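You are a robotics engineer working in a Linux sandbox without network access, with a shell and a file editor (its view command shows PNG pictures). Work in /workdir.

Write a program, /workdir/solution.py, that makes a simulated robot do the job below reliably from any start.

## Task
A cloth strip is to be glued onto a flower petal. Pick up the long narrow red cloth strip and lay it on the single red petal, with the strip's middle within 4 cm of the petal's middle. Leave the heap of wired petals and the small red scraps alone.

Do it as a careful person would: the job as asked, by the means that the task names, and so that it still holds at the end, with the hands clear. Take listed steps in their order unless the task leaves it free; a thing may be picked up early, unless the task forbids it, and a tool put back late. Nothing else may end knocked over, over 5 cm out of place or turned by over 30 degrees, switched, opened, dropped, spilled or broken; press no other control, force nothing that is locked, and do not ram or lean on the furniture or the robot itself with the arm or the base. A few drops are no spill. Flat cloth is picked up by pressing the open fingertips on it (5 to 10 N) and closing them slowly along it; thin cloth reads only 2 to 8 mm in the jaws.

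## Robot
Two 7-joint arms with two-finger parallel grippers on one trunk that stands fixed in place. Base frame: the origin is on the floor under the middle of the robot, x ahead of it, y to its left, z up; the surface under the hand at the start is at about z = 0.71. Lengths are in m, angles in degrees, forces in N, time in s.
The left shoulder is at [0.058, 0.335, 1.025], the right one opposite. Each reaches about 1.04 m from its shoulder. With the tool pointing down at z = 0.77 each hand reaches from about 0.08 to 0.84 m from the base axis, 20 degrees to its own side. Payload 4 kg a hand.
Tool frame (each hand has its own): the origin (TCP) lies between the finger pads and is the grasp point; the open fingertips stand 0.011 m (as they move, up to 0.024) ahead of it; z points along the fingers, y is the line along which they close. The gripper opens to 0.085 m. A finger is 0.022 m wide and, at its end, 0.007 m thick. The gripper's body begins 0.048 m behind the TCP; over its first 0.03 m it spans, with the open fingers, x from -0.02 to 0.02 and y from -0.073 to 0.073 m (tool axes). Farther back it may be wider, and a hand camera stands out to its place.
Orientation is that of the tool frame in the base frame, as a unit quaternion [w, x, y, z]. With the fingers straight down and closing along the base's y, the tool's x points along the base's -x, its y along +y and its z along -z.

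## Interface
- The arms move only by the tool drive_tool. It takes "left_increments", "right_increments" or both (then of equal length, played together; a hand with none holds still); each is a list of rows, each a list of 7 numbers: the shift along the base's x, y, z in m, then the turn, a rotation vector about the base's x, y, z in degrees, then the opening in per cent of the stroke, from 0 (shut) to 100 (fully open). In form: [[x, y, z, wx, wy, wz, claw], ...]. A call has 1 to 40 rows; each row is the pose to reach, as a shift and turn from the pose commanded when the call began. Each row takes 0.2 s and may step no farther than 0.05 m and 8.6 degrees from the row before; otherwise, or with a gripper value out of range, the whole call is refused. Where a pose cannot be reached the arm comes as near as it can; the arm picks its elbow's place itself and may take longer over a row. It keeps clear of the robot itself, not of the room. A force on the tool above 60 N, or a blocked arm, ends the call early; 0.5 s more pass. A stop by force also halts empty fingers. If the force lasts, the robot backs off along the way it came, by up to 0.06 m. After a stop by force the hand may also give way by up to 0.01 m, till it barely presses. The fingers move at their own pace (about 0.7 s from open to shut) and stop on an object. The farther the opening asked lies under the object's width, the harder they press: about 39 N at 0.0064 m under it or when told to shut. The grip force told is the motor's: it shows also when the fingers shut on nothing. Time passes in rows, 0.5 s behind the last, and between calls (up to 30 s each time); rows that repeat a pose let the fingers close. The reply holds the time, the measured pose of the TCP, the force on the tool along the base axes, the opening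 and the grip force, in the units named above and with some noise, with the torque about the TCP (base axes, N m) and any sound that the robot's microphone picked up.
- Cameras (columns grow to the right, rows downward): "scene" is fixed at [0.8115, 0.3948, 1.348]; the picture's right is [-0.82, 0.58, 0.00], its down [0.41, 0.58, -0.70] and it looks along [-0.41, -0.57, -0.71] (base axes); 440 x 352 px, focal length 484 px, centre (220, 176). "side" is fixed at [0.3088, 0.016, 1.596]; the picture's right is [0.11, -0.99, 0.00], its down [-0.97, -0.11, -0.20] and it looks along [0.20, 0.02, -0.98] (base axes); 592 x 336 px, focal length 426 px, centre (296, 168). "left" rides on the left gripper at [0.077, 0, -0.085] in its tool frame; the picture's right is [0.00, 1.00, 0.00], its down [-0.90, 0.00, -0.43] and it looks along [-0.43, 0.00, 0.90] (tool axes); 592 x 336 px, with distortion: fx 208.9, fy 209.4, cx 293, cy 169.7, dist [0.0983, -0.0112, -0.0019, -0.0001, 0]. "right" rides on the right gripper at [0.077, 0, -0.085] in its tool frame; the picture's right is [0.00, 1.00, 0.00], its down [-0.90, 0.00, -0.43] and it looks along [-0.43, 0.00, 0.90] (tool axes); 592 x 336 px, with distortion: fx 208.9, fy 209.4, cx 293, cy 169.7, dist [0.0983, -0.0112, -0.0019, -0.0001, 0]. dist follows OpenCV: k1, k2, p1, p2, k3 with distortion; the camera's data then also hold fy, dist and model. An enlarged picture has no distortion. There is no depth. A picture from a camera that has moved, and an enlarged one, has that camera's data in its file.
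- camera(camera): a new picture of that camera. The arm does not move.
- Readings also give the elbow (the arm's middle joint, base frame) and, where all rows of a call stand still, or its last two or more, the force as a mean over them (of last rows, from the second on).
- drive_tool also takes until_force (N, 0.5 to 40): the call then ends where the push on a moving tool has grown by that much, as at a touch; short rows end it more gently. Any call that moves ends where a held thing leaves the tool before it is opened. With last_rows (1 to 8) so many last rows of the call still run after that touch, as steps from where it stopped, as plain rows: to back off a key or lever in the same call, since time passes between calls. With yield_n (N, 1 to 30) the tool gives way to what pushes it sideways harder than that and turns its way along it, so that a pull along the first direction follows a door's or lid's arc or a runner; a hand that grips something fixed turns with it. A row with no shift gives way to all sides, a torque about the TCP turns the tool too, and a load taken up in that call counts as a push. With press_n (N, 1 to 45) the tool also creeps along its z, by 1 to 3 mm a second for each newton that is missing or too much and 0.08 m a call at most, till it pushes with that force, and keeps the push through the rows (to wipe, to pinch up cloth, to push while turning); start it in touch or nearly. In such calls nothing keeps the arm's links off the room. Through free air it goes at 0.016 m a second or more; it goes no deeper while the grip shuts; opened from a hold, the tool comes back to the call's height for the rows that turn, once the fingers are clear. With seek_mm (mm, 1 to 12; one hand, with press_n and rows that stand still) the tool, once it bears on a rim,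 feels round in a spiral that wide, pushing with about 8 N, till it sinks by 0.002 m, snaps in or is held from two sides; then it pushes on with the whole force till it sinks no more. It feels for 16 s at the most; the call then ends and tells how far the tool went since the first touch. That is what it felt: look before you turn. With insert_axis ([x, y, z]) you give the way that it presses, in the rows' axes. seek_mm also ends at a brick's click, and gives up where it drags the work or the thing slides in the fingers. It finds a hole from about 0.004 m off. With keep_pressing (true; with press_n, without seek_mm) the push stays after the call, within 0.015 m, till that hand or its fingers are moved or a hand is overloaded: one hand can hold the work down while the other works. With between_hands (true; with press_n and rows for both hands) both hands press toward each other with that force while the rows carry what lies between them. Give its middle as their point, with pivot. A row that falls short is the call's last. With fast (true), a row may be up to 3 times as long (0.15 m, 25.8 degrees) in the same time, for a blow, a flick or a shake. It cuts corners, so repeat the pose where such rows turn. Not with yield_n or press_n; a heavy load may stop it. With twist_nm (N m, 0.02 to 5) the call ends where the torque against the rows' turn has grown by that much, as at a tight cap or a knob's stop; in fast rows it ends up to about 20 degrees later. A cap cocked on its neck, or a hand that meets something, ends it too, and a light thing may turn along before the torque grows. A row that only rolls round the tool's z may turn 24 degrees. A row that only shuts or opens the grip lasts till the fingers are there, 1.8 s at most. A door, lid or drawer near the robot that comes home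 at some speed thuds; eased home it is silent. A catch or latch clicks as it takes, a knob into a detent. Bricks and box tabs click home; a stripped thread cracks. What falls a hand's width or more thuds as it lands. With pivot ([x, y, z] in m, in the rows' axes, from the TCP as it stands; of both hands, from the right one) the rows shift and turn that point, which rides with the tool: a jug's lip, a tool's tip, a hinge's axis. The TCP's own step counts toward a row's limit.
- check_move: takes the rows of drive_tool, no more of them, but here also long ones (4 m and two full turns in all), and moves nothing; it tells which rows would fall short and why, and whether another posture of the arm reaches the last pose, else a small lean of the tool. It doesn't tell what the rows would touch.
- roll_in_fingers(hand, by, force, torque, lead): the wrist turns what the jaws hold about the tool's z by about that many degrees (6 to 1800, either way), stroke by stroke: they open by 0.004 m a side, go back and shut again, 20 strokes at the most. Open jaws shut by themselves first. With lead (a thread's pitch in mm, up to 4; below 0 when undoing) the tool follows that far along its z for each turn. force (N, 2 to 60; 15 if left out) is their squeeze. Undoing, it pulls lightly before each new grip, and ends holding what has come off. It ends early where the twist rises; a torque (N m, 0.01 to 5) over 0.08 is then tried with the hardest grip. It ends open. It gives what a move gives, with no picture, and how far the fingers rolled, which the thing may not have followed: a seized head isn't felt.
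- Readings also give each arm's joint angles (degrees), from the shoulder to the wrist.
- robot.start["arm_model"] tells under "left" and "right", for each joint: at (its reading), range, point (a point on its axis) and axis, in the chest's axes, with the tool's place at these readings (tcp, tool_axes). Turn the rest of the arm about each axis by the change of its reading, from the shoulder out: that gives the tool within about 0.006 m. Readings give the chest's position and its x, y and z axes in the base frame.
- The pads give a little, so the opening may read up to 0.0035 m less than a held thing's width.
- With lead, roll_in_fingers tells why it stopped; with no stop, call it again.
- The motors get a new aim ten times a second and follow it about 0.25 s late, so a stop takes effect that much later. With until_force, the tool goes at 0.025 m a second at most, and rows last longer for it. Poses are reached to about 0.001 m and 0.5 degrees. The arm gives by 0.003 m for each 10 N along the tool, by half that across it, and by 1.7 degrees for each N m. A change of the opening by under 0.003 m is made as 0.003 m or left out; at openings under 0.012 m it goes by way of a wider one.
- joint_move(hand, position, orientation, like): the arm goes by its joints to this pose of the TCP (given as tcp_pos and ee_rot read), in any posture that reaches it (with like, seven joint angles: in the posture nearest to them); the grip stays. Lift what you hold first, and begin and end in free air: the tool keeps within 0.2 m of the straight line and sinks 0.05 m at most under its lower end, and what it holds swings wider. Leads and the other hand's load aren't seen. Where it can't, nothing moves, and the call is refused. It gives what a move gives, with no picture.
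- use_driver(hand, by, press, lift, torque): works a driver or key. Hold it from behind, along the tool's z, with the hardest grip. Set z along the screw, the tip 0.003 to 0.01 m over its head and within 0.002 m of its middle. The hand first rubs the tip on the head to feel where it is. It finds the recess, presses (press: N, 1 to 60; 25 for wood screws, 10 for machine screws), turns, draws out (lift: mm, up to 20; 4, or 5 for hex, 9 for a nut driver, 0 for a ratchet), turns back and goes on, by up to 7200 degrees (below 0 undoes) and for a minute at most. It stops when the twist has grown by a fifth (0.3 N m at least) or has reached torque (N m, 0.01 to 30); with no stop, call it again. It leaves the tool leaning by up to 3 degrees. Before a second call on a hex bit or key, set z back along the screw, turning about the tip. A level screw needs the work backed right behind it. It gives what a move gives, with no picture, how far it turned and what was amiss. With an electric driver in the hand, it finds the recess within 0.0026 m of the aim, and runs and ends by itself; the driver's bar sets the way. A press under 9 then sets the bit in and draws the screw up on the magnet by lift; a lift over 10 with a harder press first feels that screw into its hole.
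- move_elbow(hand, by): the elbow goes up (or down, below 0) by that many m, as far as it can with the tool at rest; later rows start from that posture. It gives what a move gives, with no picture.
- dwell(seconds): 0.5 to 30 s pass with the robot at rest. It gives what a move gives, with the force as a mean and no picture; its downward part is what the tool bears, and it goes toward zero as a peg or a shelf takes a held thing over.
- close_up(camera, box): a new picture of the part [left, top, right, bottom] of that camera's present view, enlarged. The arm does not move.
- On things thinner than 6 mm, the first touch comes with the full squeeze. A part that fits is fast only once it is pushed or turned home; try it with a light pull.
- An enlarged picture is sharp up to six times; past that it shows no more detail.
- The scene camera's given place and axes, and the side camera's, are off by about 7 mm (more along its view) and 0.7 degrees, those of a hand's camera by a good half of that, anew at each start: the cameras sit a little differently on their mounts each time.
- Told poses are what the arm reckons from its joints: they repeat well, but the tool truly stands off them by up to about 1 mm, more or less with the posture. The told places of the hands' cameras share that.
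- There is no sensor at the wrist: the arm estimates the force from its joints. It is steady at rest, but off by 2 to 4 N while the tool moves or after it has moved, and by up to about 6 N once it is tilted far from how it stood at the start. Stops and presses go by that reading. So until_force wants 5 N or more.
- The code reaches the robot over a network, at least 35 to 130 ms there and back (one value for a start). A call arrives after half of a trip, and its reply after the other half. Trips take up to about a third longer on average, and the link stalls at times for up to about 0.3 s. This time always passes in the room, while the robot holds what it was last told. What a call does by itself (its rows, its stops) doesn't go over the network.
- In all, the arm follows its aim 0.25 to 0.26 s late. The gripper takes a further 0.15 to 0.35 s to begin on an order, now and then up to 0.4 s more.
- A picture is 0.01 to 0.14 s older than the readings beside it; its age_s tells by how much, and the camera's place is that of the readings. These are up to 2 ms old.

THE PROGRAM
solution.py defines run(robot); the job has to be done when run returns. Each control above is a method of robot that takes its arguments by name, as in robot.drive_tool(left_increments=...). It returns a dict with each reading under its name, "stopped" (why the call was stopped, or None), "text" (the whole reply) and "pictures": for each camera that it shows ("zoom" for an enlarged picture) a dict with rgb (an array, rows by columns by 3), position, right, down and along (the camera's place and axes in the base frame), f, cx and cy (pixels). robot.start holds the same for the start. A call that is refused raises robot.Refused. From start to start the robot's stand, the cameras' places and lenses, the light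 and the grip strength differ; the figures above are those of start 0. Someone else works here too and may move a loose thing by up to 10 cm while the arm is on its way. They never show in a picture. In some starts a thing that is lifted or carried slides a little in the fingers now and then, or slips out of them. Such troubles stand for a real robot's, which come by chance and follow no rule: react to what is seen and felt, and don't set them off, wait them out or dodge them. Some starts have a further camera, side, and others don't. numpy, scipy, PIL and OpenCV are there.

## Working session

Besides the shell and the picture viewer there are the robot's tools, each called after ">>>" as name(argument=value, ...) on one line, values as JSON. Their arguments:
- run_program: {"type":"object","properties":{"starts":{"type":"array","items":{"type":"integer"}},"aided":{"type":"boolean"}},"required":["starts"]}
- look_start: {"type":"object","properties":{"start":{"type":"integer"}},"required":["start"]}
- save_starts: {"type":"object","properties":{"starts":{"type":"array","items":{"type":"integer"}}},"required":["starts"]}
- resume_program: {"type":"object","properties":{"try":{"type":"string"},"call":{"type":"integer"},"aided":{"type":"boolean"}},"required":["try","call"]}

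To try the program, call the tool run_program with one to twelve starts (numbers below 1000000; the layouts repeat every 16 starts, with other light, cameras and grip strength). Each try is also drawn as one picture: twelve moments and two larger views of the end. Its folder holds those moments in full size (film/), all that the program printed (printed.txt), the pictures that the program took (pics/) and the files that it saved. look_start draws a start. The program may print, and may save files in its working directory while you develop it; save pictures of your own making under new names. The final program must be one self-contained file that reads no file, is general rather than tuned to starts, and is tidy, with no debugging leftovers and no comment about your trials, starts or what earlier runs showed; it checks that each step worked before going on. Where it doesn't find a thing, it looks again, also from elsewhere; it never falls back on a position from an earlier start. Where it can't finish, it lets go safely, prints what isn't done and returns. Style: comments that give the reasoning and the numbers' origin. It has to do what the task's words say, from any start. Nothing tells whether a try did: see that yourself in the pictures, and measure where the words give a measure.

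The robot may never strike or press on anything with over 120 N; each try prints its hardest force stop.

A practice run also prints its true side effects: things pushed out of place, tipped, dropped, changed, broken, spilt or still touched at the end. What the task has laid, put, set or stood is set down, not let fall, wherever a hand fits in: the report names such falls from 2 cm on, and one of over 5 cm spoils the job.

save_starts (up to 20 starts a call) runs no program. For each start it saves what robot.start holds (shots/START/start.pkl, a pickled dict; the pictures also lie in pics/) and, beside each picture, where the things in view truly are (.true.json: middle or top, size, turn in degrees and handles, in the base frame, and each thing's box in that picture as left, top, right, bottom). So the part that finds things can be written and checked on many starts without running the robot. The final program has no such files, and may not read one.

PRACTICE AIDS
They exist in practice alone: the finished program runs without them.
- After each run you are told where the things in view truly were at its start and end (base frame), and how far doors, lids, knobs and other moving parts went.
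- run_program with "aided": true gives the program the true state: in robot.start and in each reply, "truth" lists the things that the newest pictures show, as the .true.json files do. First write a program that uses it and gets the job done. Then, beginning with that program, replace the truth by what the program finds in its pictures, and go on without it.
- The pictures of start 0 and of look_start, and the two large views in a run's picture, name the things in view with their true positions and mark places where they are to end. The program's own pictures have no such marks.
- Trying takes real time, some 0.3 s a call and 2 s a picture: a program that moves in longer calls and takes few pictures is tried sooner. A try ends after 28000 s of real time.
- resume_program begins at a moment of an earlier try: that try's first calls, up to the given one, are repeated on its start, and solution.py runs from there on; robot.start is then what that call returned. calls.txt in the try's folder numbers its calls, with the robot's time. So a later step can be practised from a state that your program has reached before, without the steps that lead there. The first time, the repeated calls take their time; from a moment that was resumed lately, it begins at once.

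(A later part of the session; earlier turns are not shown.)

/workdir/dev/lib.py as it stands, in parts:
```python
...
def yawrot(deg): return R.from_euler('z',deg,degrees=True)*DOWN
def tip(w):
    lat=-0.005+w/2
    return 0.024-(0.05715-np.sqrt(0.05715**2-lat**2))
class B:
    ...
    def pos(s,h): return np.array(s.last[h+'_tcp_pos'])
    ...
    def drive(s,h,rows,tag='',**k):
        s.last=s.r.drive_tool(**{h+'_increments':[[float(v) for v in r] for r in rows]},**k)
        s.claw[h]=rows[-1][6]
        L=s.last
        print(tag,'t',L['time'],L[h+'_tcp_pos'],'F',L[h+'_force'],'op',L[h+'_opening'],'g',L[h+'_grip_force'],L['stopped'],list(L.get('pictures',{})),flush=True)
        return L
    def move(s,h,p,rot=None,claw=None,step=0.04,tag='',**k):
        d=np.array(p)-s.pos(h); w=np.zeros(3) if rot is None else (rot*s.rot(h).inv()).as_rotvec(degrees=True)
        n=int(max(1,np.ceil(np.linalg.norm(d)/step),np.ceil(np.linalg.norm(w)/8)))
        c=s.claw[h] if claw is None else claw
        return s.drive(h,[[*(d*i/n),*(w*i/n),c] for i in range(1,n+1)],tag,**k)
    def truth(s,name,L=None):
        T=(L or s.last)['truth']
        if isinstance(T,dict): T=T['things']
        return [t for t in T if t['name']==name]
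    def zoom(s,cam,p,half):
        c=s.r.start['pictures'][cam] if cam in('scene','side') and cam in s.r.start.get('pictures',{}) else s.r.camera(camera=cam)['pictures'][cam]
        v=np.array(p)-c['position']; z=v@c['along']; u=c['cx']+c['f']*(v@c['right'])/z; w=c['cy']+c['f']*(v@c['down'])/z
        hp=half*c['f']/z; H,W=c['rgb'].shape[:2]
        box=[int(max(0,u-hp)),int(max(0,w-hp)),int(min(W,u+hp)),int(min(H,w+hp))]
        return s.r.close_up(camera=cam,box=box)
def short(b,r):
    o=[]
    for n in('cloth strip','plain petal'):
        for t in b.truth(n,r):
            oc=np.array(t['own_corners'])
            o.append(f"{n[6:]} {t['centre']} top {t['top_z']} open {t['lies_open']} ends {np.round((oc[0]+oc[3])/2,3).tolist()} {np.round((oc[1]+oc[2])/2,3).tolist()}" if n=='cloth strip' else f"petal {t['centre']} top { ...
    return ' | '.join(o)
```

View /workdir/dev/a.png

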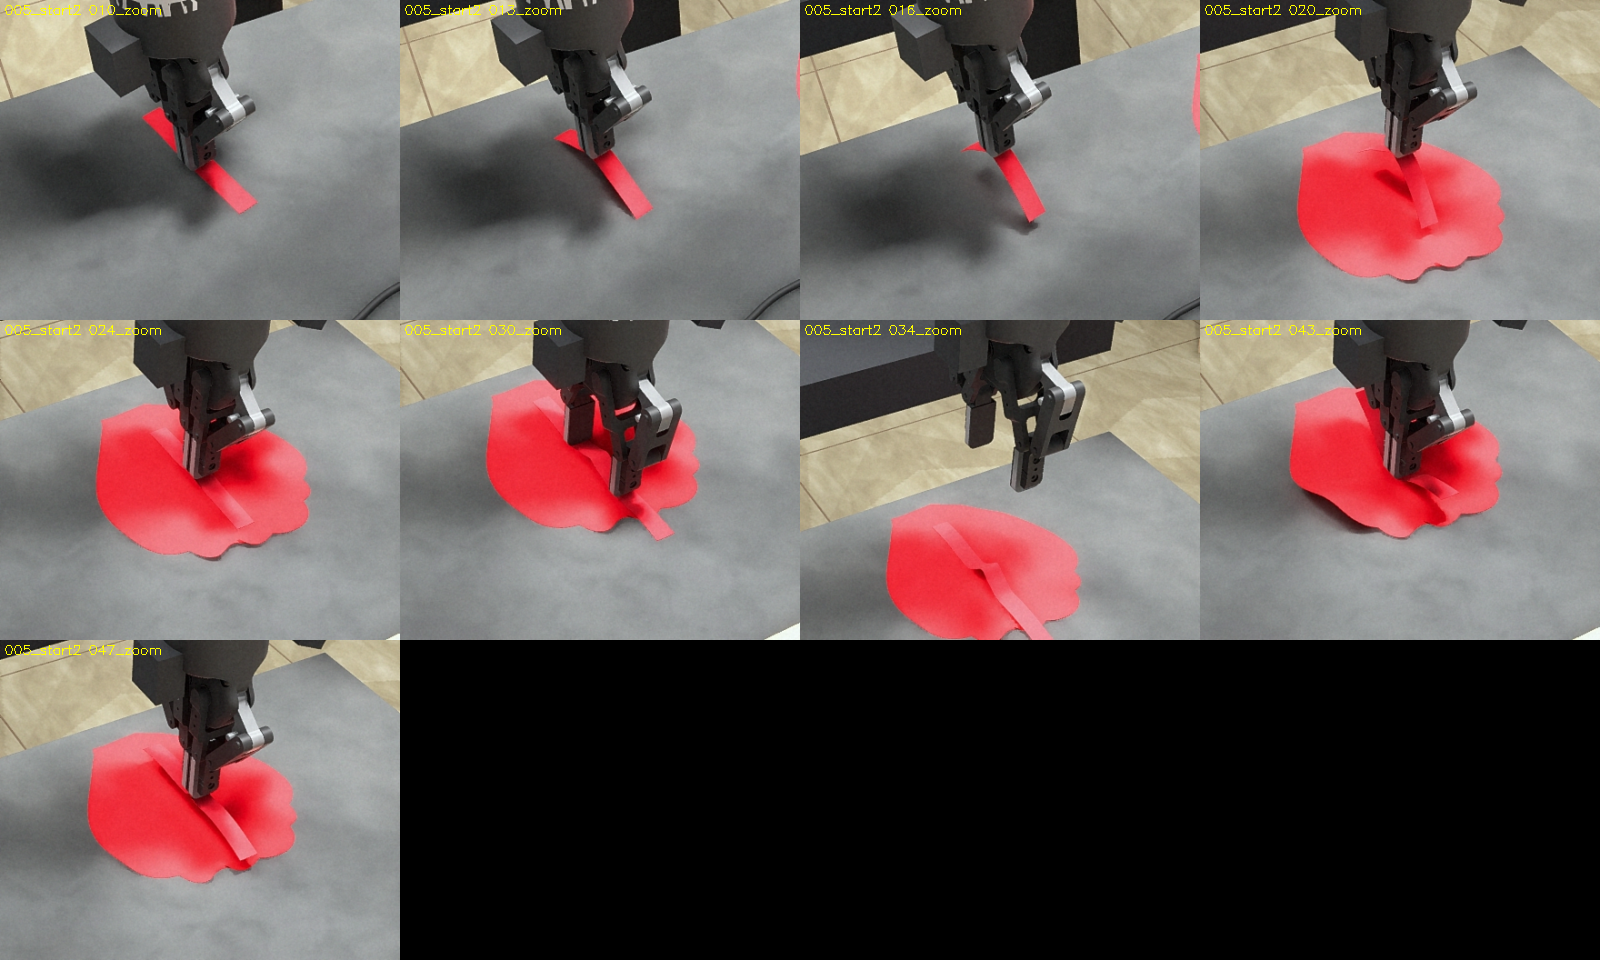

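View /workdir/dev/b.png

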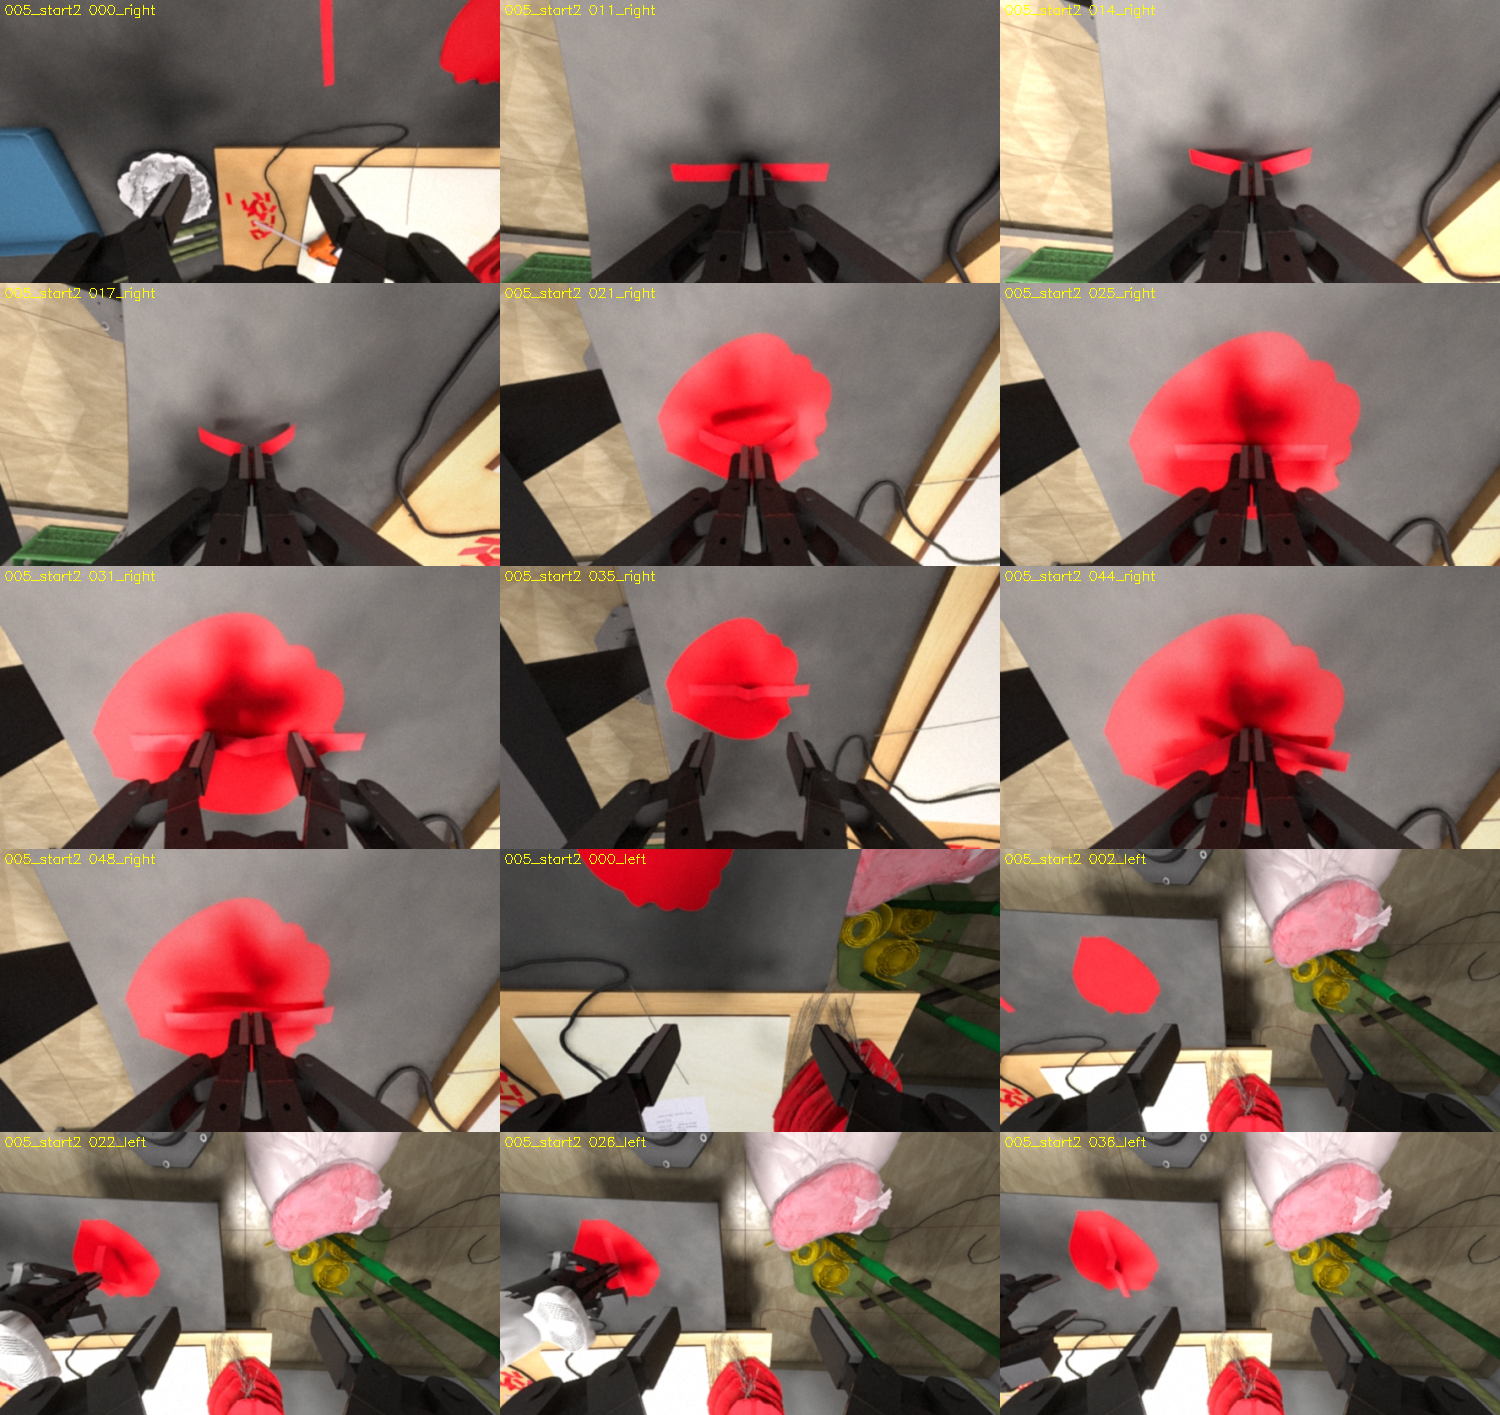

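```bash
cd /workdir; cat > dev/e4.py <<'E'
def run(robot):
    b=B(robot); h='right'; T=0.71
    S={}
    def snap(tag,cams=('right',)):
        for c in cams:
            r=robot.camera(camera=c)
            print('   #',tag,c,short(b,r))
            for n in('cloth strip','plain petal'):
                t=b.truth(n,r)
                if t: S[n]=t[0]
    def strip():
        st=S['cloth strip']; oc=np.array(st['own_corners']); d=oc[0]-oc[1]; d[2]=0; d/=np.linalg.norm(d)
        if d[0]<0: d=-d
        return np.array(st['centre']),np.degrees(np.arctan2(d[1],d[0]))-90
    b.move('left',[0.38,0.38,1.0],tag='park')
    snap('park',('left','scene'))
    b.move(h,[0.42,-0.08,0.98],tag='survey'); snap('survey')
    w=0.03
    for k in range(3):
        g,yaw=strip()
        b.move(h,[g[0],g[1],T+0.10],yawrot(yaw),claw=w/0.085*100,tag='over'); snap('over')
        g,yaw=strip()
        b.move(h,[g[0],g[1],T+tip(w)+0.012],yawrot(yaw),tag='near'); snap('near')
        if np.linalg.norm(strip()[0]-g)<0.005: break
    b.move(h,[g[0],g[1],T+tip(w)-0.008],step=0.002,tag='touch',until_force=5)
    b.drive(h,[[0,0,0,0,0,0,b.claw[h]]]*5,'press',press_n=7); snap('press')
    c0=b.claw[h]; n=8
    b.drive(h,[[0,0,0,0,0,0,c0*max(0,1-i/n)] for i in range(1,n+4)],'close',press_n=7); snap('closed')
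    p=b.pos(h)
    b.move(h,p+[0,0,0.075],step=0.01,tag='lift'); snap('lift',('right','left'))
    pc=np.array(S['plain petal']['centre'])
    b.move(h,[pc[0],pc[1],p[2]+0.075],yawrot(-90),step=0.02,tag='carry'); snap('carry',('right','left','scene'))
    if b.last['stopped'] or b.last['right_opening']<0.0008:
        print(b.last['text'])
        b.move(h,b.pos(h)+[0,0,0.1],claw=100); snap('lost',('right','left','scene')); b.zoom('scene',S['cloth strip']['centre'],0.12); return
    pc=np.array(S['plain petal']['centre'])
    b.move(h,[pc[0],pc[1],p[2]+0.075],yawrot(-90),step=0.02,tag='carry')
    b.move(h,[pc[0],pc[1],p[2]+0.010],step=0.006,tag='dn'); snap('dn')
    b.move(h,[pc[0],pc[1],p[2]-0.006],step=0.002,tag='touch',until_force=5)
    b.drive(h,[[0,0,0,0,0,0,7+(c0-7)*min(1,i/n)] for i in range(1,n+2)],'open',press_n=4); snap('open')
    b.move(h,b.pos(h)+[0,0,0.12],step=0.02,tag='up'); snap('up',('right','left'))
    b.move(h,b.pos(h)+[0,-0.06,0.03],claw=100,tag='up'); snap('up2',('right','scene'))
    b.zoom('right',pc,0.12); b.zoom('left',pc,0.12)
E
cat dev/lib.py dev/e4.py > solution.py; python3 - <<'E'
import pickle
for s in range(36):
    st=pickle.load(open(f'/workdir/shots/{s}/start.pkl','rb'))
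    print(s,[(c,p['rgb'].shape[:2],p['f'],p.get('model'),None if 'dist' not in p else p['dist'].tolist()[:2]) for c,p in st['pictures'].items() if c!='left'], st['right_joint angles'][6])
E
```

```text
0 [('scene', (352, 440), 483.6, None, None), ('right', (336, 592), 208.9, 'radial', [0.0983, -0.0112]), ('side', (336, 592), 425.7, None, None)] 142.6
1 [('scene', (352, 440), 483.6, None, None), ('right', (336, 592), 208.9, 'radial', [0.0983, -0.0112]), ('side', (336, 592), 371.0, None, None)] 139.6
2 [('scene', (352, 440), 483.6, None, None), ('right', (336, 592), 208.9, 'radial', [0.0983, -0.0112]), ('side', (336, 592), 413.1, None, None)] 143.4
3 [('scene', (352, 440), 407.5, None, None), ('right', (336, 592), 208.9, 'radial', [0.0983, -0.0112]), ('side', (336, 592), 461.6, None, None)] 142.9
4 [('scene', (352, 440), 457.5, None, None), ('right', (336, 592), 208.9, 'radial', [0.0983, -0.0112]), ('side', (336, 592), 421.6, None, None)] 143.8
5 [('scene', (352, 440), 483.6, None, None), ('right', (336, 592), 208.9, 'radial', [0.0983, -0.0112]), ('side', (336, 592), 449.1, None, None)] 141.0
6 [('scene', (352, 440), 437.1, None, None), ('right', (336, 592), 208.9, 'radial', [0.0983, -0.0112]), ('side', (336, 592), 453.7, None, None)] 142.2
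7 [('scene', (352, 440), 440.1, None, None), ('right', (336, 592), 208.9, 'radial', [0.0983, -0.0112]), ('side', (336, 592), 461.6, None, None)] 144.1
8 [('scene', (352, 440), 483.6, None, None), ('right', (336, 592), 208.9, 'radial', [0.0983, -0.0112]), ('side', (336, 592), 421.3, None, None)] 142.0
9 [('scene', (352, 440), 483.6, None, None), ('right', (336, 592), 208.9, 'radial', [0.0983, -0.0112]), ('side', (336, 592), 461.6, None, None)] 141.3
10 [('scene', (352, 440), 483.6, None, None), ('right', (336, 592), 208.9, 'radial', [0.0983, -0.0112]), ('side', (336, 592), 440.8, None, None)] 142.2
11 [('scene', (352, 440), 483.6, None, None), ('right', (336, 592), 208.9, 'radial', [0.0983, -0.0112]), ('side', (336, 592), 461.6, None, None)] 137.9
12 [('scene', (352, 440), 483.6, None, None), ('right', (336, 592), 208.9, 'radial', [0.0983, -0.0112]), ('side', (336, 592), 360.2, None, None)] 146.3
13 [('scene', (352, 440), 483.6, None, None), ('right', (336, 592), 208.9, 'radial', [0.0983, -0.0112]), ('side', (336, 592), 404.0, None, None)] 142.1
14 [('scene', (352, 440), 483.6, None, None), ('right', (336, 592), 208.9, 'radial', [0.0983, -0.0112]), ('side', (336, 592), 419.5, None, None)] 145.6
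15 [('scene', (352, 440), 483.6, None, None), ('right', (336, 592), 208.9, 'radial', [0.0983, -0.0112]), ('side', (336, 592), 461.6, None, None)] 143.3
16 [('scene', (352, 440), 483.6, None, None), ('right', (336, 592), 208.9, 'radial', [0.0983, -0.0112]), ('side', (336, 592), 461.6, None, None)] -142.8
17 [('scene', (352, 440), 483.6, None, None), ('right', (336, 592), 208.9, 'radial', [0.0983, -0.0112]), ('side', (336, 592), 413.1, None, None)] 139.6
18 [('scene', (352, 440), 472.8, None, None), ('right', (336, 592), 208.9, 'radial', [0.0983, -0.0112]), ('side', (336, 592), 408.8, None, None)] 139.5
19 [('scene', (352, 440), 416.4, None, None), ('right', (336, 592), 208.9, 'radial', [0.0983, -0.0112]), ('side', (336, 592), 426.6, None, None)] 144.1
20 [('scene', (352, 440), 483.6, None, None), ('right', (336, 592), 208.9, 'radial', [0.0983, -0.0112]), ('side', (336, 592), 441.6, None, None)] 140.9
21 [('scene', (352, 440), 409.1, None, None), ('right', (336, 592), 208.9, 'radial', [0.0983, -0.0112]), ('side', (336, 592), 416.2, None, None)] 143.8
22 [('scene', (352, 440), 460.2, None, None), ('right', (336, 592), 208.9, 'radial', [0.0983, -0.0112]), ('side', (336, 592), 461.6, None, None)] 141.6
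23 [('scene', (352, 440), 483.6, None, None), ('right', (336, 592), 208.9, 'radial', [0.0983, -0.0112]), ('side', (336, 592), 425.1, None, None)] 139.9
24 [('scene', (352, 440), 464.0, None, None), ('right', (336, 592), 208.9, 'radial', [0.0983, -0.0112]), ('side', (336, 592), 461.6, None, None)] 143.3
25 [('scene', (352, 440), 412.7, None, None), ('right', (336, 592), 208.9, 'radial', [0.0983, -0.0112]), ('side', (336, 592), 461.6, None, None)] 144.4
26 [('scene', (352, 440), 473.4, None, None), ('right', (336, 592), 208.9, 'radial', [0.0983, -0.0112]), ('side', (336, 592), 339.4, None, None)] 144.6
27 [('scene', (352, 440), 483.6, None, None), ('right', (336, 592), 208.9, 'radial', [0.0983, -0.0112]), ('side', (336, 592), 461.6, None, None)] 140.0
28 [('scene', (352, 440), 483.6, None, None), ('right', (336, 592), 208.9, 'radial', [0.0983, -0.0112]), ('side', (336, 592), 361.1, None, None)] -145.3
29 [('scene', (352, 440), 474.3, None, None), ('right', (336, 592), 208.9, 'radial', [0.0983, -0.0112]), ('side', (336, 592), 461.6, None, None)] 140.9
30 [('scene', (352, 440), 483.6, None, None), ('right', (336, 592), 208.9, 'radial', [0.0983, -0.0112]), ('side', (336, 592), 461.6, None, None)] 139.0
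31 [('scene', (352, 440), 461.8, None, None), ('right', (336, 592), 208.9, 'radial', [0.0983, -0.0112]), ('side', (336, 592), 455.0, None, None)] 144.8
32 [('scene', (352, 440), 434.7, None, None), ('right', (336, 592), 208.9, 'radial', [0.0983, -0.0112]), ('side', (336, 592), 403.9, None, None)] 137.9
33 [('scene', (352, 440), 483.6, None, None), ('right', (336, 592), 208.9, 'radial', [0.0983, -0.0112]), ('side', (336, 592), 414.6, None, None)] 145.1
34 [('scene', (352, 440), 404.9, None, None), ('right', (336, 592), 208.9, 'radial', [0.0983, -0.0112]), ('side', (336, 592), 425.4, None, None)] 142.4
35 [('scene', (352, 440), 483.6, None, None), ('right', (336, 592), 208.9, 'radial', [0.0983, -0.0112]), ('side', (336, 592), 461.6, None, None)] 144.6
```

>>> run_program(starts=[0,1,3,4,5,6,7,8,9,10,11,15], aided=true)

```text
start 0: the program ran to its end; ended at 37 s after 37 calls; force stops 0; side effects: none; picture: runs/006_start0/film.png
truly, at the start (base frame, m): cloth strip middle [0.5, -0.15, 0.711], its own corners [[0.581, -0.121, 0.711], [0.415, -0.165, 0.71], [0.419, -0.179, 0.71], [0.585, -0.135, 0.711]], 100% lying open; plain petal middle [0.511, 0.1, 0.712], its own corners [[0.444, 0.145, 0.71], [0.42, 0.068, 0.71], [0.562, 0.034, 0.71], [0.581, 0.149, 0.71]], 100% lying open; stem wire middle [0.789, 0.309, 0.721], turned -7.0 degrees; stem wire middle [0.79, 0.306, 0.721], turned -7.0 degrees; stem wire middle [0.792, 0.312, 0.721], turned -7.0 degrees; stem wire middle [0.8, 0.291, 0.721], turned -5.0 degrees; stem wire middle [0.8, 0.303, 0.721], turned -7.0 degrees; stem wire middle [0.8, 0.3, 0.721], turned -6.0 degrees; stem wire middle [0.803, 0.288, 0.721], turned -5.0 degrees; stem wire middle [0.803, 0.282, 0.721],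 turned -4.0 degrees; stem wire middle [0.806, 0.294, 0.721], turned -6.0 degrees; stem wire middle [0.806, 0.297, 0.721], turned -6.0 degrees; stem wire middle [0.811, 0.279, 0.721], turned -4.0 degrees; stem wire middle [0.811, 0.285, 0.721], turned -4.0 degrees; cloth offcut middle [0.822, -0.242, 0.721], its own corners [[0.811, -0.258, 0.72], [0.834, -0.242, 0.721], [0.833, -0.227, 0.72], [0.81, -0.243, 0.72]], 100% lying open; stem wire middle [0.787, 0.063, 0.728], turned -166.0 degrees
truly, at the end (base frame, m): cloth strip middle [0.507, 0.098, 0.714], its own corners [[0.591, 0.113, 0.712], [0.422, 0.101, 0.711], [0.423, 0.086, 0.711], [0.592, 0.099, 0.713]], 100% lying open; plain petal middle [0.511, 0.101, 0.712], its own corners [[0.446, 0.15, 0.71], [0.418, 0.074, 0.71], [0.558, 0.032, 0.71], [0.583, 0.146, 0.71]], 100% lying open; stem wire middle [0.787, 0.063, 0.728], turned -166.0 degrees; glue gun cord middle [0.855, -0.127, 0.731]; stem wire middle [0.803, 0.282, 0.721], turned -4.0 degrees; stem wire middle [0.8, 0.291, 0.721], turned -5.0 degrees; stem wire middle [0.803, 0.288, 0.721], turned -5.0 degrees; stem wire middle [0.811, 0.279, 0.721], turned -4.0 degrees; stem wire middle [0.79, 0.306, 0.721], turned -7.0 degrees; stem wire middle [0.789, 0.309, 0.721], turned -7.0 degrees; stem wire middle [0.811, 0.285, 0.721], turned -4.0 degrees; stem wire middle [0.8, 0.3, 0.721], turned -6.0 degrees; stem wire middle [0.806, 0.294, 0.721], turned -6.0 degrees; stem wire middle [0.8, 0.303, 0.721], turned -7.0 degrees; stem wire middle [0.792, 0.312, 0.721], turned -7.0 degrees; stem wire middle [0.806, 0.297, 0.721], turned -6.0 degrees
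, -0.162, 0.758] | petal [0.511, 0.1, 0.712] top 0.715 [0.444, 0.145, 0.71]
   # lift left strip [0.493, -0.149, 0.763] top 0.789 open 0.81 ends [0.535, -0.128, 0.718] [0.429, -0.162, 0.758] | petal [0.511, 0.1, 0.712] top 0.715 [0.444, 0.145, 0.71]
carry t 23.4 [0.5113, 0.1001, 0.8096] F [1.2, -0.3, -1.7] op 0.0012 g 39.0 None []
   # carry right strip [0.503, 0.101, 0.767] top 0.793 open 0.83 ends [0.552, 0.11, 0.723] [0.438, 0.102, 0.762] | petal [0.511, 0.1, 0.712] top 0.715 [0.444, 0.145, 0.71]
   # carry left strip [0.503, 0.101, 0.766] top 0.793 open 0.8 ends [0.549, 0.11, 0.721] [0.438, 0.102, 0.759] | petal [0.511, 0.1, 0.712] top 0.715 [0.444, 0.145, 0.71]
   # carry scene strip [0.503, 0.101, 0.767] top 0.793 open 0.79 ends [0.549, 0.11, 0.721] [0.438, 0.102, 0.761] | petal [0.511, 0.1, 0.712] top 0.715 [0.444, 0.145, 0.71]
carry t 24.6 [0.5108, 0.1002, 0.8094] F [1.7, -0.8, -1.7] op 0.0012 g 38.0 None []
dn t 27.4 [0.5111, 0.0989, 0.7438] F [0.8, 0.4, 0.1] op 0.0012 g 39.0 None []
   # dn right strip [0.509, 0.102, 0.716] top 0.728 open 1.0 ends [0.58, 0.12, 0.714] [0.434, 0.1, 0.711] | petal [0.511, 0.1, 0.712] top 0.715 [0.444, 0.145, 0.71]
touch t 29.9 [0.5113, 0.101, 0.7364] F [1.0, 0.5, 1.7] op 0.0012 g 39.0 stopped in row 8 (right hand): the force on the tool changed by as much as was asked; the commanded pose now lies on the row's line, as far along as the tool got []
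open t 32.5 [0.5116, 0.1007, 0.7345] F [0.7, -0.5, 3.4] op 0.0304 g 0.1 None []
   # open right strip [0.508, 0.099, 0.712] top 0.714 open 1.0 ends [0.594, 0.108, 0.712] [0.422, 0.092, 0.711] | petal [0.511, 0.101, 0.711] top 0.715 [0.446, 0.15, 0.71]
up t 34.4 [0.5108, 0.1005, 0.8523] F [1.8, -0.5, -1.4] op 0.0304 g 0.1 None []
   # up right strip [0.507, 0.098, 0.714] top 0.718 open 1.0 ends [0.591, 0.106, 0.712] [0.422, 0.094, 0.711] | petal [0.511, 0.101, 0.712] top 0.715 [0.446, 0.15, 0.71]
   # up left strip [0.507, 0.098, 0.714] top 0.718 open 1.0 ends [0.591, 0.106, 0.712] [0.422, 0.094, 0.711] | petal [0.511, 0.101, 0.712] top 0.715 [0.446, 0.15, 0.71]
up t 36.1 [0.5113, 0.0404, 0.8822] F [0.0, 0.2, -1.9] op 0.0847 g 0.0 None []
   # up2 right strip [0.507, 0.098, 0.714] top 0.718 open 1.0 ends [0.591, 0.106, 0.712] [0.422, 0.094, 0.711] | petal [0.511, 0.101, 0.712] top 0.715 [0.446, 0.15, 0.71]
   # up2 scene strip [0.507, 0.098, 0.714] top 0.718 open 1.0 ends [0.591, 0.106, 0.712] [0.422, 0.094, 0.711] | petal [0.511, 0.101, 0.712] top 0.715 [0.446, 0.15, 0.71]

start 1: the program ran to its end; ended at 39 s after 37 calls; force stops 0; side effects: none; picture: runs/006_start1/film.png
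truly, at the start (base frame, m): cloth strip middle [0.4, -0.15, 0.711], its own corners [[0.481, -0.121, 0.711], [0.315, -0.165, 0.71], [0.319, -0.179, 0.71], [0.485, -0.135, 0.711]], 100% lying open; plain petal middle [0.411, 0.1, 0.712], its own corners [[0.344, 0.145, 0.71], [0.32, 0.068, 0.71], [0.462, 0.034, 0.71], [0.481, 0.149, 0.71]], 100% lying open; stem wire middle [0.703, 0.282, 0.721], turned -4.0 degrees; stem wire middle [0.7, 0.291, 0.721], turned -5.0 degrees; stem wire middle [0.703, 0.288, 0.721], turned -5.0 degrees; stem wire middle [0.711, 0.279, 0.721], turned -4.0 degrees; stem wire middle [0.69, 0.306, 0.721], turned -7.0 degrees; stem wire middle [0.711, 0.285, 0.721], turned -4.0 degrees; stem wire middle [0.687, 0.063, 0.728], turned -166.0 degrees; stem wire middle [0.689, 0.309, 0.721], turned -7.0 degrees; stem wire middle [0.706, 0.294, 0.721], turned -6.0 degrees; stem wire middle [0.7, 0.3, 0.721], turned -6.0 degrees; stem wire middle [0.7, 0.303, 0.721], turned -7.0 degrees; stem wire middle [0.706, 0.297, 0.721], turned -6.0 degrees; stem wire middle [0.692, 0.312, 0.721], turned -7.0 degrees; cloth offcut middle [0.722, -0.242, 0.721], its own corners [[0.711, -0.258, 0.72], [0.734, -0.242, 0.721], [0.733, -0.227, 0.72], [0.71, -0.243, 0.72]], 100% lying open
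truly, at the end (base frame, m): cloth strip middle [0.406, 0.1, 0.714], its own corners [[0.487, 0.117, 0.712], [0.322, 0.105, 0.711], [0.322, 0.09, 0.711], [0.49, 0.102, 0.713]], 100% lying open; plain petal middle [0.407, 0.101, 0.712], its own corners [[0.34, 0.148, 0.71], [0.315, 0.071, 0.71], [0.456, 0.033, 0.71], [0.478, 0.149, 0.71]], 100% lying open; stem wire middle [0.687, 0.063, 0.728], turned -166.0 degrees; glue gun cord middle [0.755, -0.127, 0.731]; stem wire middle [0.703, 0.282, 0.721], turned -4.0 degrees; stem wire middle [0.7, 0.291, 0.721], turned -5.0 degrees; stem wire middle [0.703, 0.288, 0.721], turned -5.0 degrees; stem wire middle [0.711, 0.279, 0.721], turned -4.0 degrees; stem wire middle [0.69, 0.306, 0.721], turned -7.0 degrees; stem wire middle [0.689, 0.309, 0.721], turned -7.0 degrees; stem wire middle [0.711, 0.285, 0.721], turned -4.0 degrees; stem wire middle [0.7, 0.3, 0.721], turned -6.0 degrees; stem wire middle [0.706, 0.294, 0.721], turned -6.0 degrees; stem wire middle [0.7, 0.303, 0.721], turned -7.0 degrees; stem wire middle [0.692, 0.312, 0.721], turned -7.0 degrees; stem wire middle [0.706, 0.297, 0.721], turned -6.0 degrees
 0.724] [0.336, -0.162, 0.743] | petal [0.411, 0.1, 0.712] top 0.715 [0.344, 0.145, 0.71]
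   # lift left strip [0.394, -0.148, 0.762] top 0.791 open 0.81 ends [0.436, -0.124, 0.724] [0.336, -0.162, 0.744] | petal [0.411, 0.1, 0.712] top 0.715 [0.344, 0.145, 0.71]
carry t 21.5 [0.4117, 0.1005, 0.8096] F [3.3, -0.6, -1.1] op 0.0016 g 22.7 None []
   # carry right strip [0.406, 0.102, 0.764] top 0.793 open 0.81 ends [0.454, 0.113, 0.726] [0.346, 0.1, 0.746] | petal [0.411, 0.1, 0.712] top 0.715 [0.344, 0.145, 0.71]
   # carry left strip [0.406, 0.102, 0.764] top 0.793 open 0.81 ends [0.454, 0.113, 0.726] [0.346, 0.1, 0.746] | petal [0.411, 0.1, 0.712] top 0.715 [0.344, 0.145, 0.71]
   # carry scene strip [0.406, 0.102, 0.764] top 0.793 open 0.79 ends [0.454, 0.113, 0.726] [0.346, 0.1, 0.745] | petal [0.411, 0.1, 0.712] top 0.715 [0.344, 0.145, 0.71]
carry t 22.5 [0.4102, 0.1005, 0.8108] F [2.7, -0.2, -1.0] op 0.0016 g 22.6 None []
dn t 25.3 [0.4112, 0.0993, 0.7444] F [1.7, 0.8, 0.8] op 0.0016 g 23.1 None []
   # dn right strip [0.409, 0.103, 0.716] top 0.728 open 1.0 ends [0.48, 0.121, 0.714] [0.334, 0.1, 0.711] | petal [0.412, 0.1, 0.712] top 0.715 [0.344, 0.146, 0.71]
touch t 27.5 [0.4121, 0.1009, 0.7367] F [1.5, -0.4, 2.4] op 0.0016 g 22.8 stopped in row 8 (right hand): the force on the tool changed by as much as was asked; the commanded pose now lies on the row's line, as far along as the tool got []
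open t 35.1 [0.4118, 0.1003, 0.7349] F [1.7, -1.0, 5.3] op 0.0299 g 0.0 None []
   # open right strip [0.407, 0.1, 0.712] top 0.715 open 1.0 ends [0.492, 0.11, 0.712] [0.321, 0.096, 0.711] | petal [0.407, 0.101, 0.711] top 0.715 [0.341, 0.148, 0.71]
up t 37.2 [0.411, 0.0993, 0.8523] F [1.1, -1.0, -1.7] op 0.0299 g 0.0 None []
   # up right strip [0.406, 0.1, 0.714] top 0.718 open 1.0 ends [0.488, 0.11, 0.712] [0.322, 0.098, 0.711] | petal [0.407, 0.101, 0.712] top 0.715 [0.34, 0.148, 0.71]
   # up left strip [0.406, 0.1, 0.714] top 0.718 open 1.0 ends [0.488, 0.11, 0.712] [0.322, 0.098, 0.711] | petal [0.407, 0.101, 0.712] top 0.715 [0.34, 0.148, 0.71]
up t 38.8 [0.4113, 0.0402, 0.8826] F [0.6, 0.0, -1.3] op 0.0853 g 0.0 None []
   # up2 right strip [0.406, 0.1, 0.714] top 0.718 open 1.0 ends [0.488, 0.11, 0.712] [0.322, 0.098, 0.711] | petal [0.407, 0.101, 0.712] top 0.715 [0.34, 0.148, 0.71]
   # up2 scene strip [0.406, 0.1, 0.714] top 0.718 open 1.0 ends [0.488, 0.11, 0.712] [0.322, 0.098, 0.711] | petal [0.407, 0.101, 0.712] top 0.715 [0.34, 0.148, 0.71]

start 3: the program ran to its end; ended at 40 s after 37 calls; force stops 0; side effects: none; picture: runs/006_start3/film.png
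truly, at the start (base frame, m): cloth strip middle [0.5, -0.15, 0.711], its own corners [[0.581, -0.121, 0.711], [0.415, -0.165, 0.71], [0.419, -0.179, 0.71], [0.585, -0.135, 0.711]], 100% lying open; plain petal middle [0.511, 0.1, 0.712], its own corners [[0.444, 0.145, 0.71], [0.42, 0.068, 0.71], [0.562, 0.034, 0.71], [0.581, 0.149, 0.71]], 100% lying open; stem wire middle [0.789, 0.309, 0.721], turned -7.0 degrees; stem wire middle [0.79, 0.306, 0.721], turned -7.0 degrees; stem wire middle [0.792, 0.312, 0.721], turned -7.0 degrees; cloth offcut middle [0.822, -0.242, 0.721], its own corners [[0.811, -0.258, 0.72], [0.834, -0.242, 0.721], [0.833, -0.227, 0.72], [0.81, -0.243, 0.72]], 100% lying open; stem wire middle [0.8, 0.291, 0.721], turned -5.0 degrees; stem wire middle [0.8, 0.303, 0.721], turned -7.0 degrees; stem wire middle [0.8, 0.3, 0.721], turned -6.0 degrees; stem wire middle [0.803, 0.282, 0.721], turned -4.0 degrees; stem wire middle [0.803, 0.288, 0.721], turned -5.0 degrees; cloth offcut middle [0.825, -0.221, 0.721], its own corners [[0.81, -0.229, 0.72], [0.838, -0.225, 0.721], [0.839, -0.212, 0.72], [0.811, -0.217, 0.72]], 100% lying open; stem wire middle [0.806, 0.294, 0.721], turned -6.0 degrees; stem wire middle [0.806, 0.297, 0.721], turned -6.0 degrees; stem wire middle [0.811, 0.279, 0.721], turned -4.0 degrees; stem wire middle [0.811, 0.285, 0.721], turned -4.0 degrees
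truly, at the end (base frame, m): cloth strip middle [0.505, 0.1, 0.713], its own corners [[0.59, 0.106, 0.712], [0.421, 0.109, 0.711], [0.42, 0.094, 0.711], [0.59, 0.091, 0.712]], 100% lying open; plain petal middle [0.504, 0.1, 0.712], its own corners [[0.437, 0.146, 0.71], [0.413, 0.069, 0.71], [0.555, 0.034, 0.71], [0.574, 0.15, 0.71]], 100% lying open; stem wire middle [0.787, 0.063, 0.728], turned -166.0 degrees; glue gun cord middle [0.855, -0.127, 0.731]; stem wire middle [0.803, 0.282, 0.721], turned -4.0 degrees; stem wire middle [0.8, 0.291, 0.721], turned -5.0 degrees; stem wire middle [0.803, 0.288, 0.721], turned -5.0 degrees; stem wire middle [0.811, 0.279, 0.721], turned -4.0 degrees; stem wire middle [0.79, 0.306, 0.721], turned -7.0 degrees; stem wire middle [0.789, 0.309, 0.721], turned -7.0 degrees; stem wire middle [0.811, 0.285, 0.721], turned -4.0 degrees; stem wire middle [0.8, 0.3, 0.721], turned -6.0 degrees; stem wire middle [0.8, 0.303, 0.721], turned -7.0 degrees; stem wire middle [0.792, 0.312, 0.721], turned -7.0 degrees; stem wire middle [0.806, 0.297, 0.721], turned -6.0 degrees; cloth offcut middle [0.825, -0.221, 0.721], its own corners [[0.81, -0.229, 0.72], [0.838, -0.225, 0.721], [0.839, -0.212, 0.72], [0.811, -0.217, 0.72]], 100% lying open
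truly, parts that move: glue stick in the gun slides from 0 (shut) to 90 (open) mm: -0 at the start, -0 to -0 on the way, -0 at the end
82 ends [0.539, -0.138, 0.718] [0.431, -0.168, 0.752] | petal [0.511, 0.1, 0.712] top 0.715 [0.444, 0.145, 0.71]
   # lift left strip [0.494, -0.151, 0.762] top 0.79 open 0.84 ends [0.54, -0.138, 0.719] [0.43, -0.168, 0.753] | petal [0.511, 0.1, 0.712] top 0.715 [0.444, 0.145, 0.71]
carry t 27.0 [0.5119, 0.1001, 0.81] F [2.0, 0.7, 0.9] op 0.0015 g 23.1 None []
   # carry right strip [0.506, 0.101, 0.766] top 0.794 open 0.83 ends [0.554, 0.1, 0.723] [0.44, 0.1, 0.756] | petal [0.511, 0.1, 0.712] top 0.715 [0.444, 0.145, 0.71]
   # carry left strip [0.506, 0.101, 0.766] top 0.794 open 0.83 ends [0.554, 0.101, 0.722] [0.44, 0.102, 0.757] | petal [0.511, 0.1, 0.712] top 0.715 [0.444, 0.145, 0.71]
   # carry scene strip [0.506, 0.101, 0.766] top 0.794 open 0.83 ends [0.555, 0.1, 0.723] [0.44, 0.102, 0.756] | petal [0.511, 0.1, 0.712] top 0.715 [0.444, 0.145, 0.71]
carry t 28.1 [0.5099, 0.0999, 0.8095] F [0.6, 0.9, 0.5] op 0.0015 g 23.2 None []
dn t 30.9 [0.5113, 0.1003, 0.7446] F [1.0, 0.4, -0.1] op 0.0015 g 22.8 None []
   # dn right strip [0.511, 0.1, 0.716] top 0.729 open 1.0 ends [0.588, 0.1, 0.713] [0.434, 0.101, 0.711] | petal [0.511, 0.1, 0.712] top 0.715 [0.444, 0.145, 0.71]
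touch t 33.1 [0.5115, 0.1003, 0.7353] F [0.0, 0.7, -0.3] op 0.0015 g 23.9 stopped in row 8 (right hand): the force on the tool changed by as much as was asked; the commanded pose now lies on the row's line, as far along as the tool got []
open t 35.9 [0.5123, 0.1002, 0.7347] F [1.2, -0.5, 2.9] op 0.0304 g 0.0 None []
   # open right strip [0.506, 0.101, 0.712] top 0.713 open 1.0 ends [0.592, 0.1, 0.712] [0.421, 0.102, 0.711] | petal [0.505, 0.1, 0.711] top 0.715 [0.437, 0.146, 0.71]
up t 37.7 [0.5102, 0.0995, 0.852] F [0.9, 1.9, -0.5] op 0.0304 g 0.0 None []
   # up right strip [0.505, 0.1, 0.713] top 0.716 open 1.0 ends [0.59, 0.098, 0.712] [0.42, 0.102, 0.711] | petal [0.504, 0.1, 0.712] top 0.715 [0.437, 0.146, 0.71]
   # up left strip [0.505, 0.1, 0.713] top 0.716 open 1.0 ends [0.59, 0.098, 0.712] [0.42, 0.102, 0.711] | petal [0.504, 0.1, 0.712] top 0.715 [0.437, 0.146, 0.71]
up t 39.3 [0.5105, 0.0394, 0.882] F [1.2, 1.4, -0.6] op 0.0848 g 0.0 None []
   # up2 right strip [0.505, 0.1, 0.713] top 0.716 open 1.0 ends [0.59, 0.098, 0.712] [0.42, 0.102, 0.711] | petal [0.504, 0.1, 0.712] top 0.715 [0.437, 0.146, 0.71]
   # up2 scene strip [0.505, 0.1, 0.713] top 0.716 open 1.0 ends [0.59, 0.098, 0.712] [0.42, 0.102, 0.711] | petal [0.504, 0.1, 0.712] top 0.715 [0.437, 0.146, 0.71]

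start 4: the program ran to its end; ended at 38 s after 37 calls; force stops 0; side effects: none; picture: runs/006_start4/film.png
truly, at the start (base frame, m): cloth strip middle [0.4, -0.15, 0.711], its own corners [[0.481, -0.121, 0.711], [0.315, -0.165, 0.71], [0.319, -0.179, 0.71], [0.485, -0.135, 0.711]], 100% lying open; plain petal middle [0.411, 0.1, 0.712], its own corners [[0.344, 0.145, 0.71], [0.32, 0.068, 0.71], [0.462, 0.034, 0.71], [0.481, 0.149, 0.71]], 100% lying open; cloth offcut middle [0.722, -0.242, 0.721], its own corners [[0.711, -0.258, 0.72], [0.734, -0.242, 0.721], [0.733, -0.227, 0.72], [0.71, -0.243, 0.72]], 100% lying open; cloth offcut middle [0.725, -0.221, 0.721], its own corners [[0.71, -0.229, 0.72], [0.738, -0.225, 0.721], [0.739, -0.212, 0.72], [0.711, -0.217, 0.72]], 100% lying open; stem wire middle [0.703, 0.282, 0.721], turned -4.0 degrees; cloth offcut middle [0.743, -0.251, 0.721], its own corners [[0.731, -0.254, 0.721], [0.756, -0.265, 0.722], [0.755, -0.249, 0.722], [0.73, -0.237, 0.72]], 100% lying open; stem wire middle [0.7, 0.291, 0.721], turned -5.0 degrees; stem wire middle [0.703, 0.288, 0.721], turned -5.0 degrees; stem wire middle [0.69, 0.306, 0.721], turned -7.0 degrees; stem wire middle [0.711, 0.279, 0.721], turned -4.0 degrees; stem wire middle [0.689, 0.309, 0.721], turned -7.0 degrees; cloth offcut middle [0.743, -0.274, 0.721], its own corners [[0.736, -0.283, 0.72], [0.759, -0.275, 0.721], [0.75, -0.265, 0.721], [0.728, -0.274, 0.72]], 100% lying open; cloth offcut middle [0.729, -0.309, 0.721], its own corners [[0.711, -0.317, 0.72], [0.746, -0.312, 0.72], [0.747, -0.301, 0.72], [0.712, -0.305, 0.72]], 100% lying open; stem wire middle [0.7, 0.3, 0.721], turned -6.0 degrees; stem wire middle [0.711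, 0.285, 0.721], turned -4.0 degrees; stem wire middle [0.706, 0.294, 0.721], turned -6.0 degrees
truly, at the end (base frame, m): cloth strip middle [0.412, 0.102, 0.715], its own corners [[0.497, 0.109, 0.711], [0.327, 0.109, 0.718], [0.327, 0.094, 0.719], [0.497, 0.094, 0.711]], 100% lying open; plain petal middle [0.41, 0.099, 0.712], its own corners [[0.343, 0.144, 0.71], [0.319, 0.067, 0.71], [0.461, 0.032, 0.71], [0.481, 0.148, 0.71]], 100% lying open; stem wire middle [0.687, 0.063, 0.728], turned -166.0 degrees; glue gun cord middle [0.755, -0.127, 0.731]; stem wire middle [0.703, 0.282, 0.721], turned -4.0 degrees; stem wire middle [0.7, 0.291, 0.721], turned -5.0 degrees; stem wire middle [0.703, 0.288, 0.721], turned -5.0 degrees; stem wire middle [0.711, 0.279, 0.721], turned -4.0 degrees; stem wire middle [0.69, 0.306, 0.721], turned -7.0 degrees; stem wire middle [0.689, 0.309, 0.721], turned -7.0 degrees; stem wire middle [0.711, 0.285, 0.721], turned -4.0 degrees; stem wire middle [0.7, 0.3, 0.721], turned -6.0 degrees; stem wire middle [0.706, 0.294, 0.721], turned -6.0 degrees; stem wire middle [0.7, 0.303, 0.721], turned -7.0 degrees; stem wire middle [0.692, 0.312, 0.721], turned -7.0 degrees; stem wire middle [0.706, 0.297, 0.721], turned -6.0 degrees
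 [0.359, -0.167, 0.722] | petal [0.411, 0.1, 0.712] top 0.715 [0.344, 0.145, 0.71]
   # lift left strip [0.405, -0.15, 0.76] top 0.791 open 0.77 ends [0.458, -0.138, 0.738] [0.358, -0.167, 0.722] | petal [0.411, 0.1, 0.712] top 0.715 [0.344, 0.145, 0.71]
carry t 25.6 [0.4113, 0.1003, 0.8094] F [-0.2, -1.2, 0.0] op 0.0017 g 9.7 None []
   # carry right strip [0.416, 0.101, 0.763] top 0.793 open 0.73 ends [0.47, 0.1, 0.741] [0.366, 0.096, 0.724] | petal [0.411, 0.1, 0.712] top 0.715 [0.344, 0.145, 0.71]
   # carry left strip [0.415, 0.101, 0.763] top 0.794 open 0.74 ends [0.472, 0.1, 0.742] [0.366, 0.096, 0.726] | petal [0.411, 0.1, 0.712] top 0.715 [0.344, 0.145, 0.71]
   # carry scene strip [0.415, 0.101, 0.763] top 0.794 open 0.75 ends [0.472, 0.1, 0.742] [0.365, 0.096, 0.726] | petal [0.411, 0.1, 0.712] top 0.715 [0.344, 0.145, 0.71]
carry t 26.5 [0.4106, 0.1002, 0.8108] F [0.0, -0.2, -0.1] op 0.0017 g 10.2 None []
dn t 29.3 [0.4108, 0.0999, 0.7445] F [-0.7, 0.4, 1.9] op 0.0017 g 10.6 None []
   # dn right strip [0.412, 0.1, 0.715] top 0.728 open 1.0 ends [0.488, 0.096, 0.714] [0.338, 0.094, 0.711] | petal [0.411, 0.1, 0.712] top 0.715 [0.344, 0.145, 0.71]
touch t 31.5 [0.4119, 0.1009, 0.7362] F [-0.7, -0.3, 3.4] op 0.0017 g 9.7 stopped in row 8 (right hand): the force on the tool changed by as much as was asked; the commanded pose now lies on the row's line, as far along as the tool got []
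open t 34.6 [0.4119, 0.0999, 0.7349] F [0.2, 0.6, 2.4] op 0.0293 g 0.1 None []
   # open right strip [0.413, 0.103, 0.712] top 0.713 open 1.0 ends [0.499, 0.107, 0.712] [0.327, 0.1, 0.711] | petal [0.411, 0.099, 0.711] top 0.714 [0.343, 0.144, 0.71]
up t 36.4 [0.4108, 0.0992, 0.8541] F [-0.6, 1.3, -1.0] op 0.0296 g 0.0 None []
   # up right strip [0.412, 0.102, 0.715] top 0.72 open 1.0 ends [0.497, 0.102, 0.711] [0.327, 0.102, 0.718] | petal [0.41, 0.099, 0.712] top 0.715 [0.343, 0.144, 0.71]
   # up left strip [0.412, 0.102, 0.715] top 0.72 open 1.0 ends [0.497, 0.102, 0.711] [0.327, 0.102, 0.718] | petal [0.41, 0.099, 0.712] top 0.715 [0.343, 0.144, 0.71]
up t 38.0 [0.4112, 0.0401, 0.8839] F [-0.1, 1.0, 0.7] op 0.0853 g 0.0 None []
   # up2 right strip [0.412, 0.102, 0.715] top 0.72 open 1.0 ends [0.497, 0.102, 0.711] [0.327, 0.102, 0.718] | petal [0.41, 0.099, 0.712] top 0.715 [0.343, 0.144, 0.71]
   # up2 scene strip [0.412, 0.102, 0.715] top 0.72 open 1.0 ends [0.497, 0.102, 0.711] [0.327, 0.102, 0.718] | petal [0.41, 0.099, 0.712] top 0.715 [0.343, 0.144, 0.71]

start 5: the program ran to its end; ended at 40 s after 37 calls; force stops 0; side effects: none; picture: runs/006_start5/film.png
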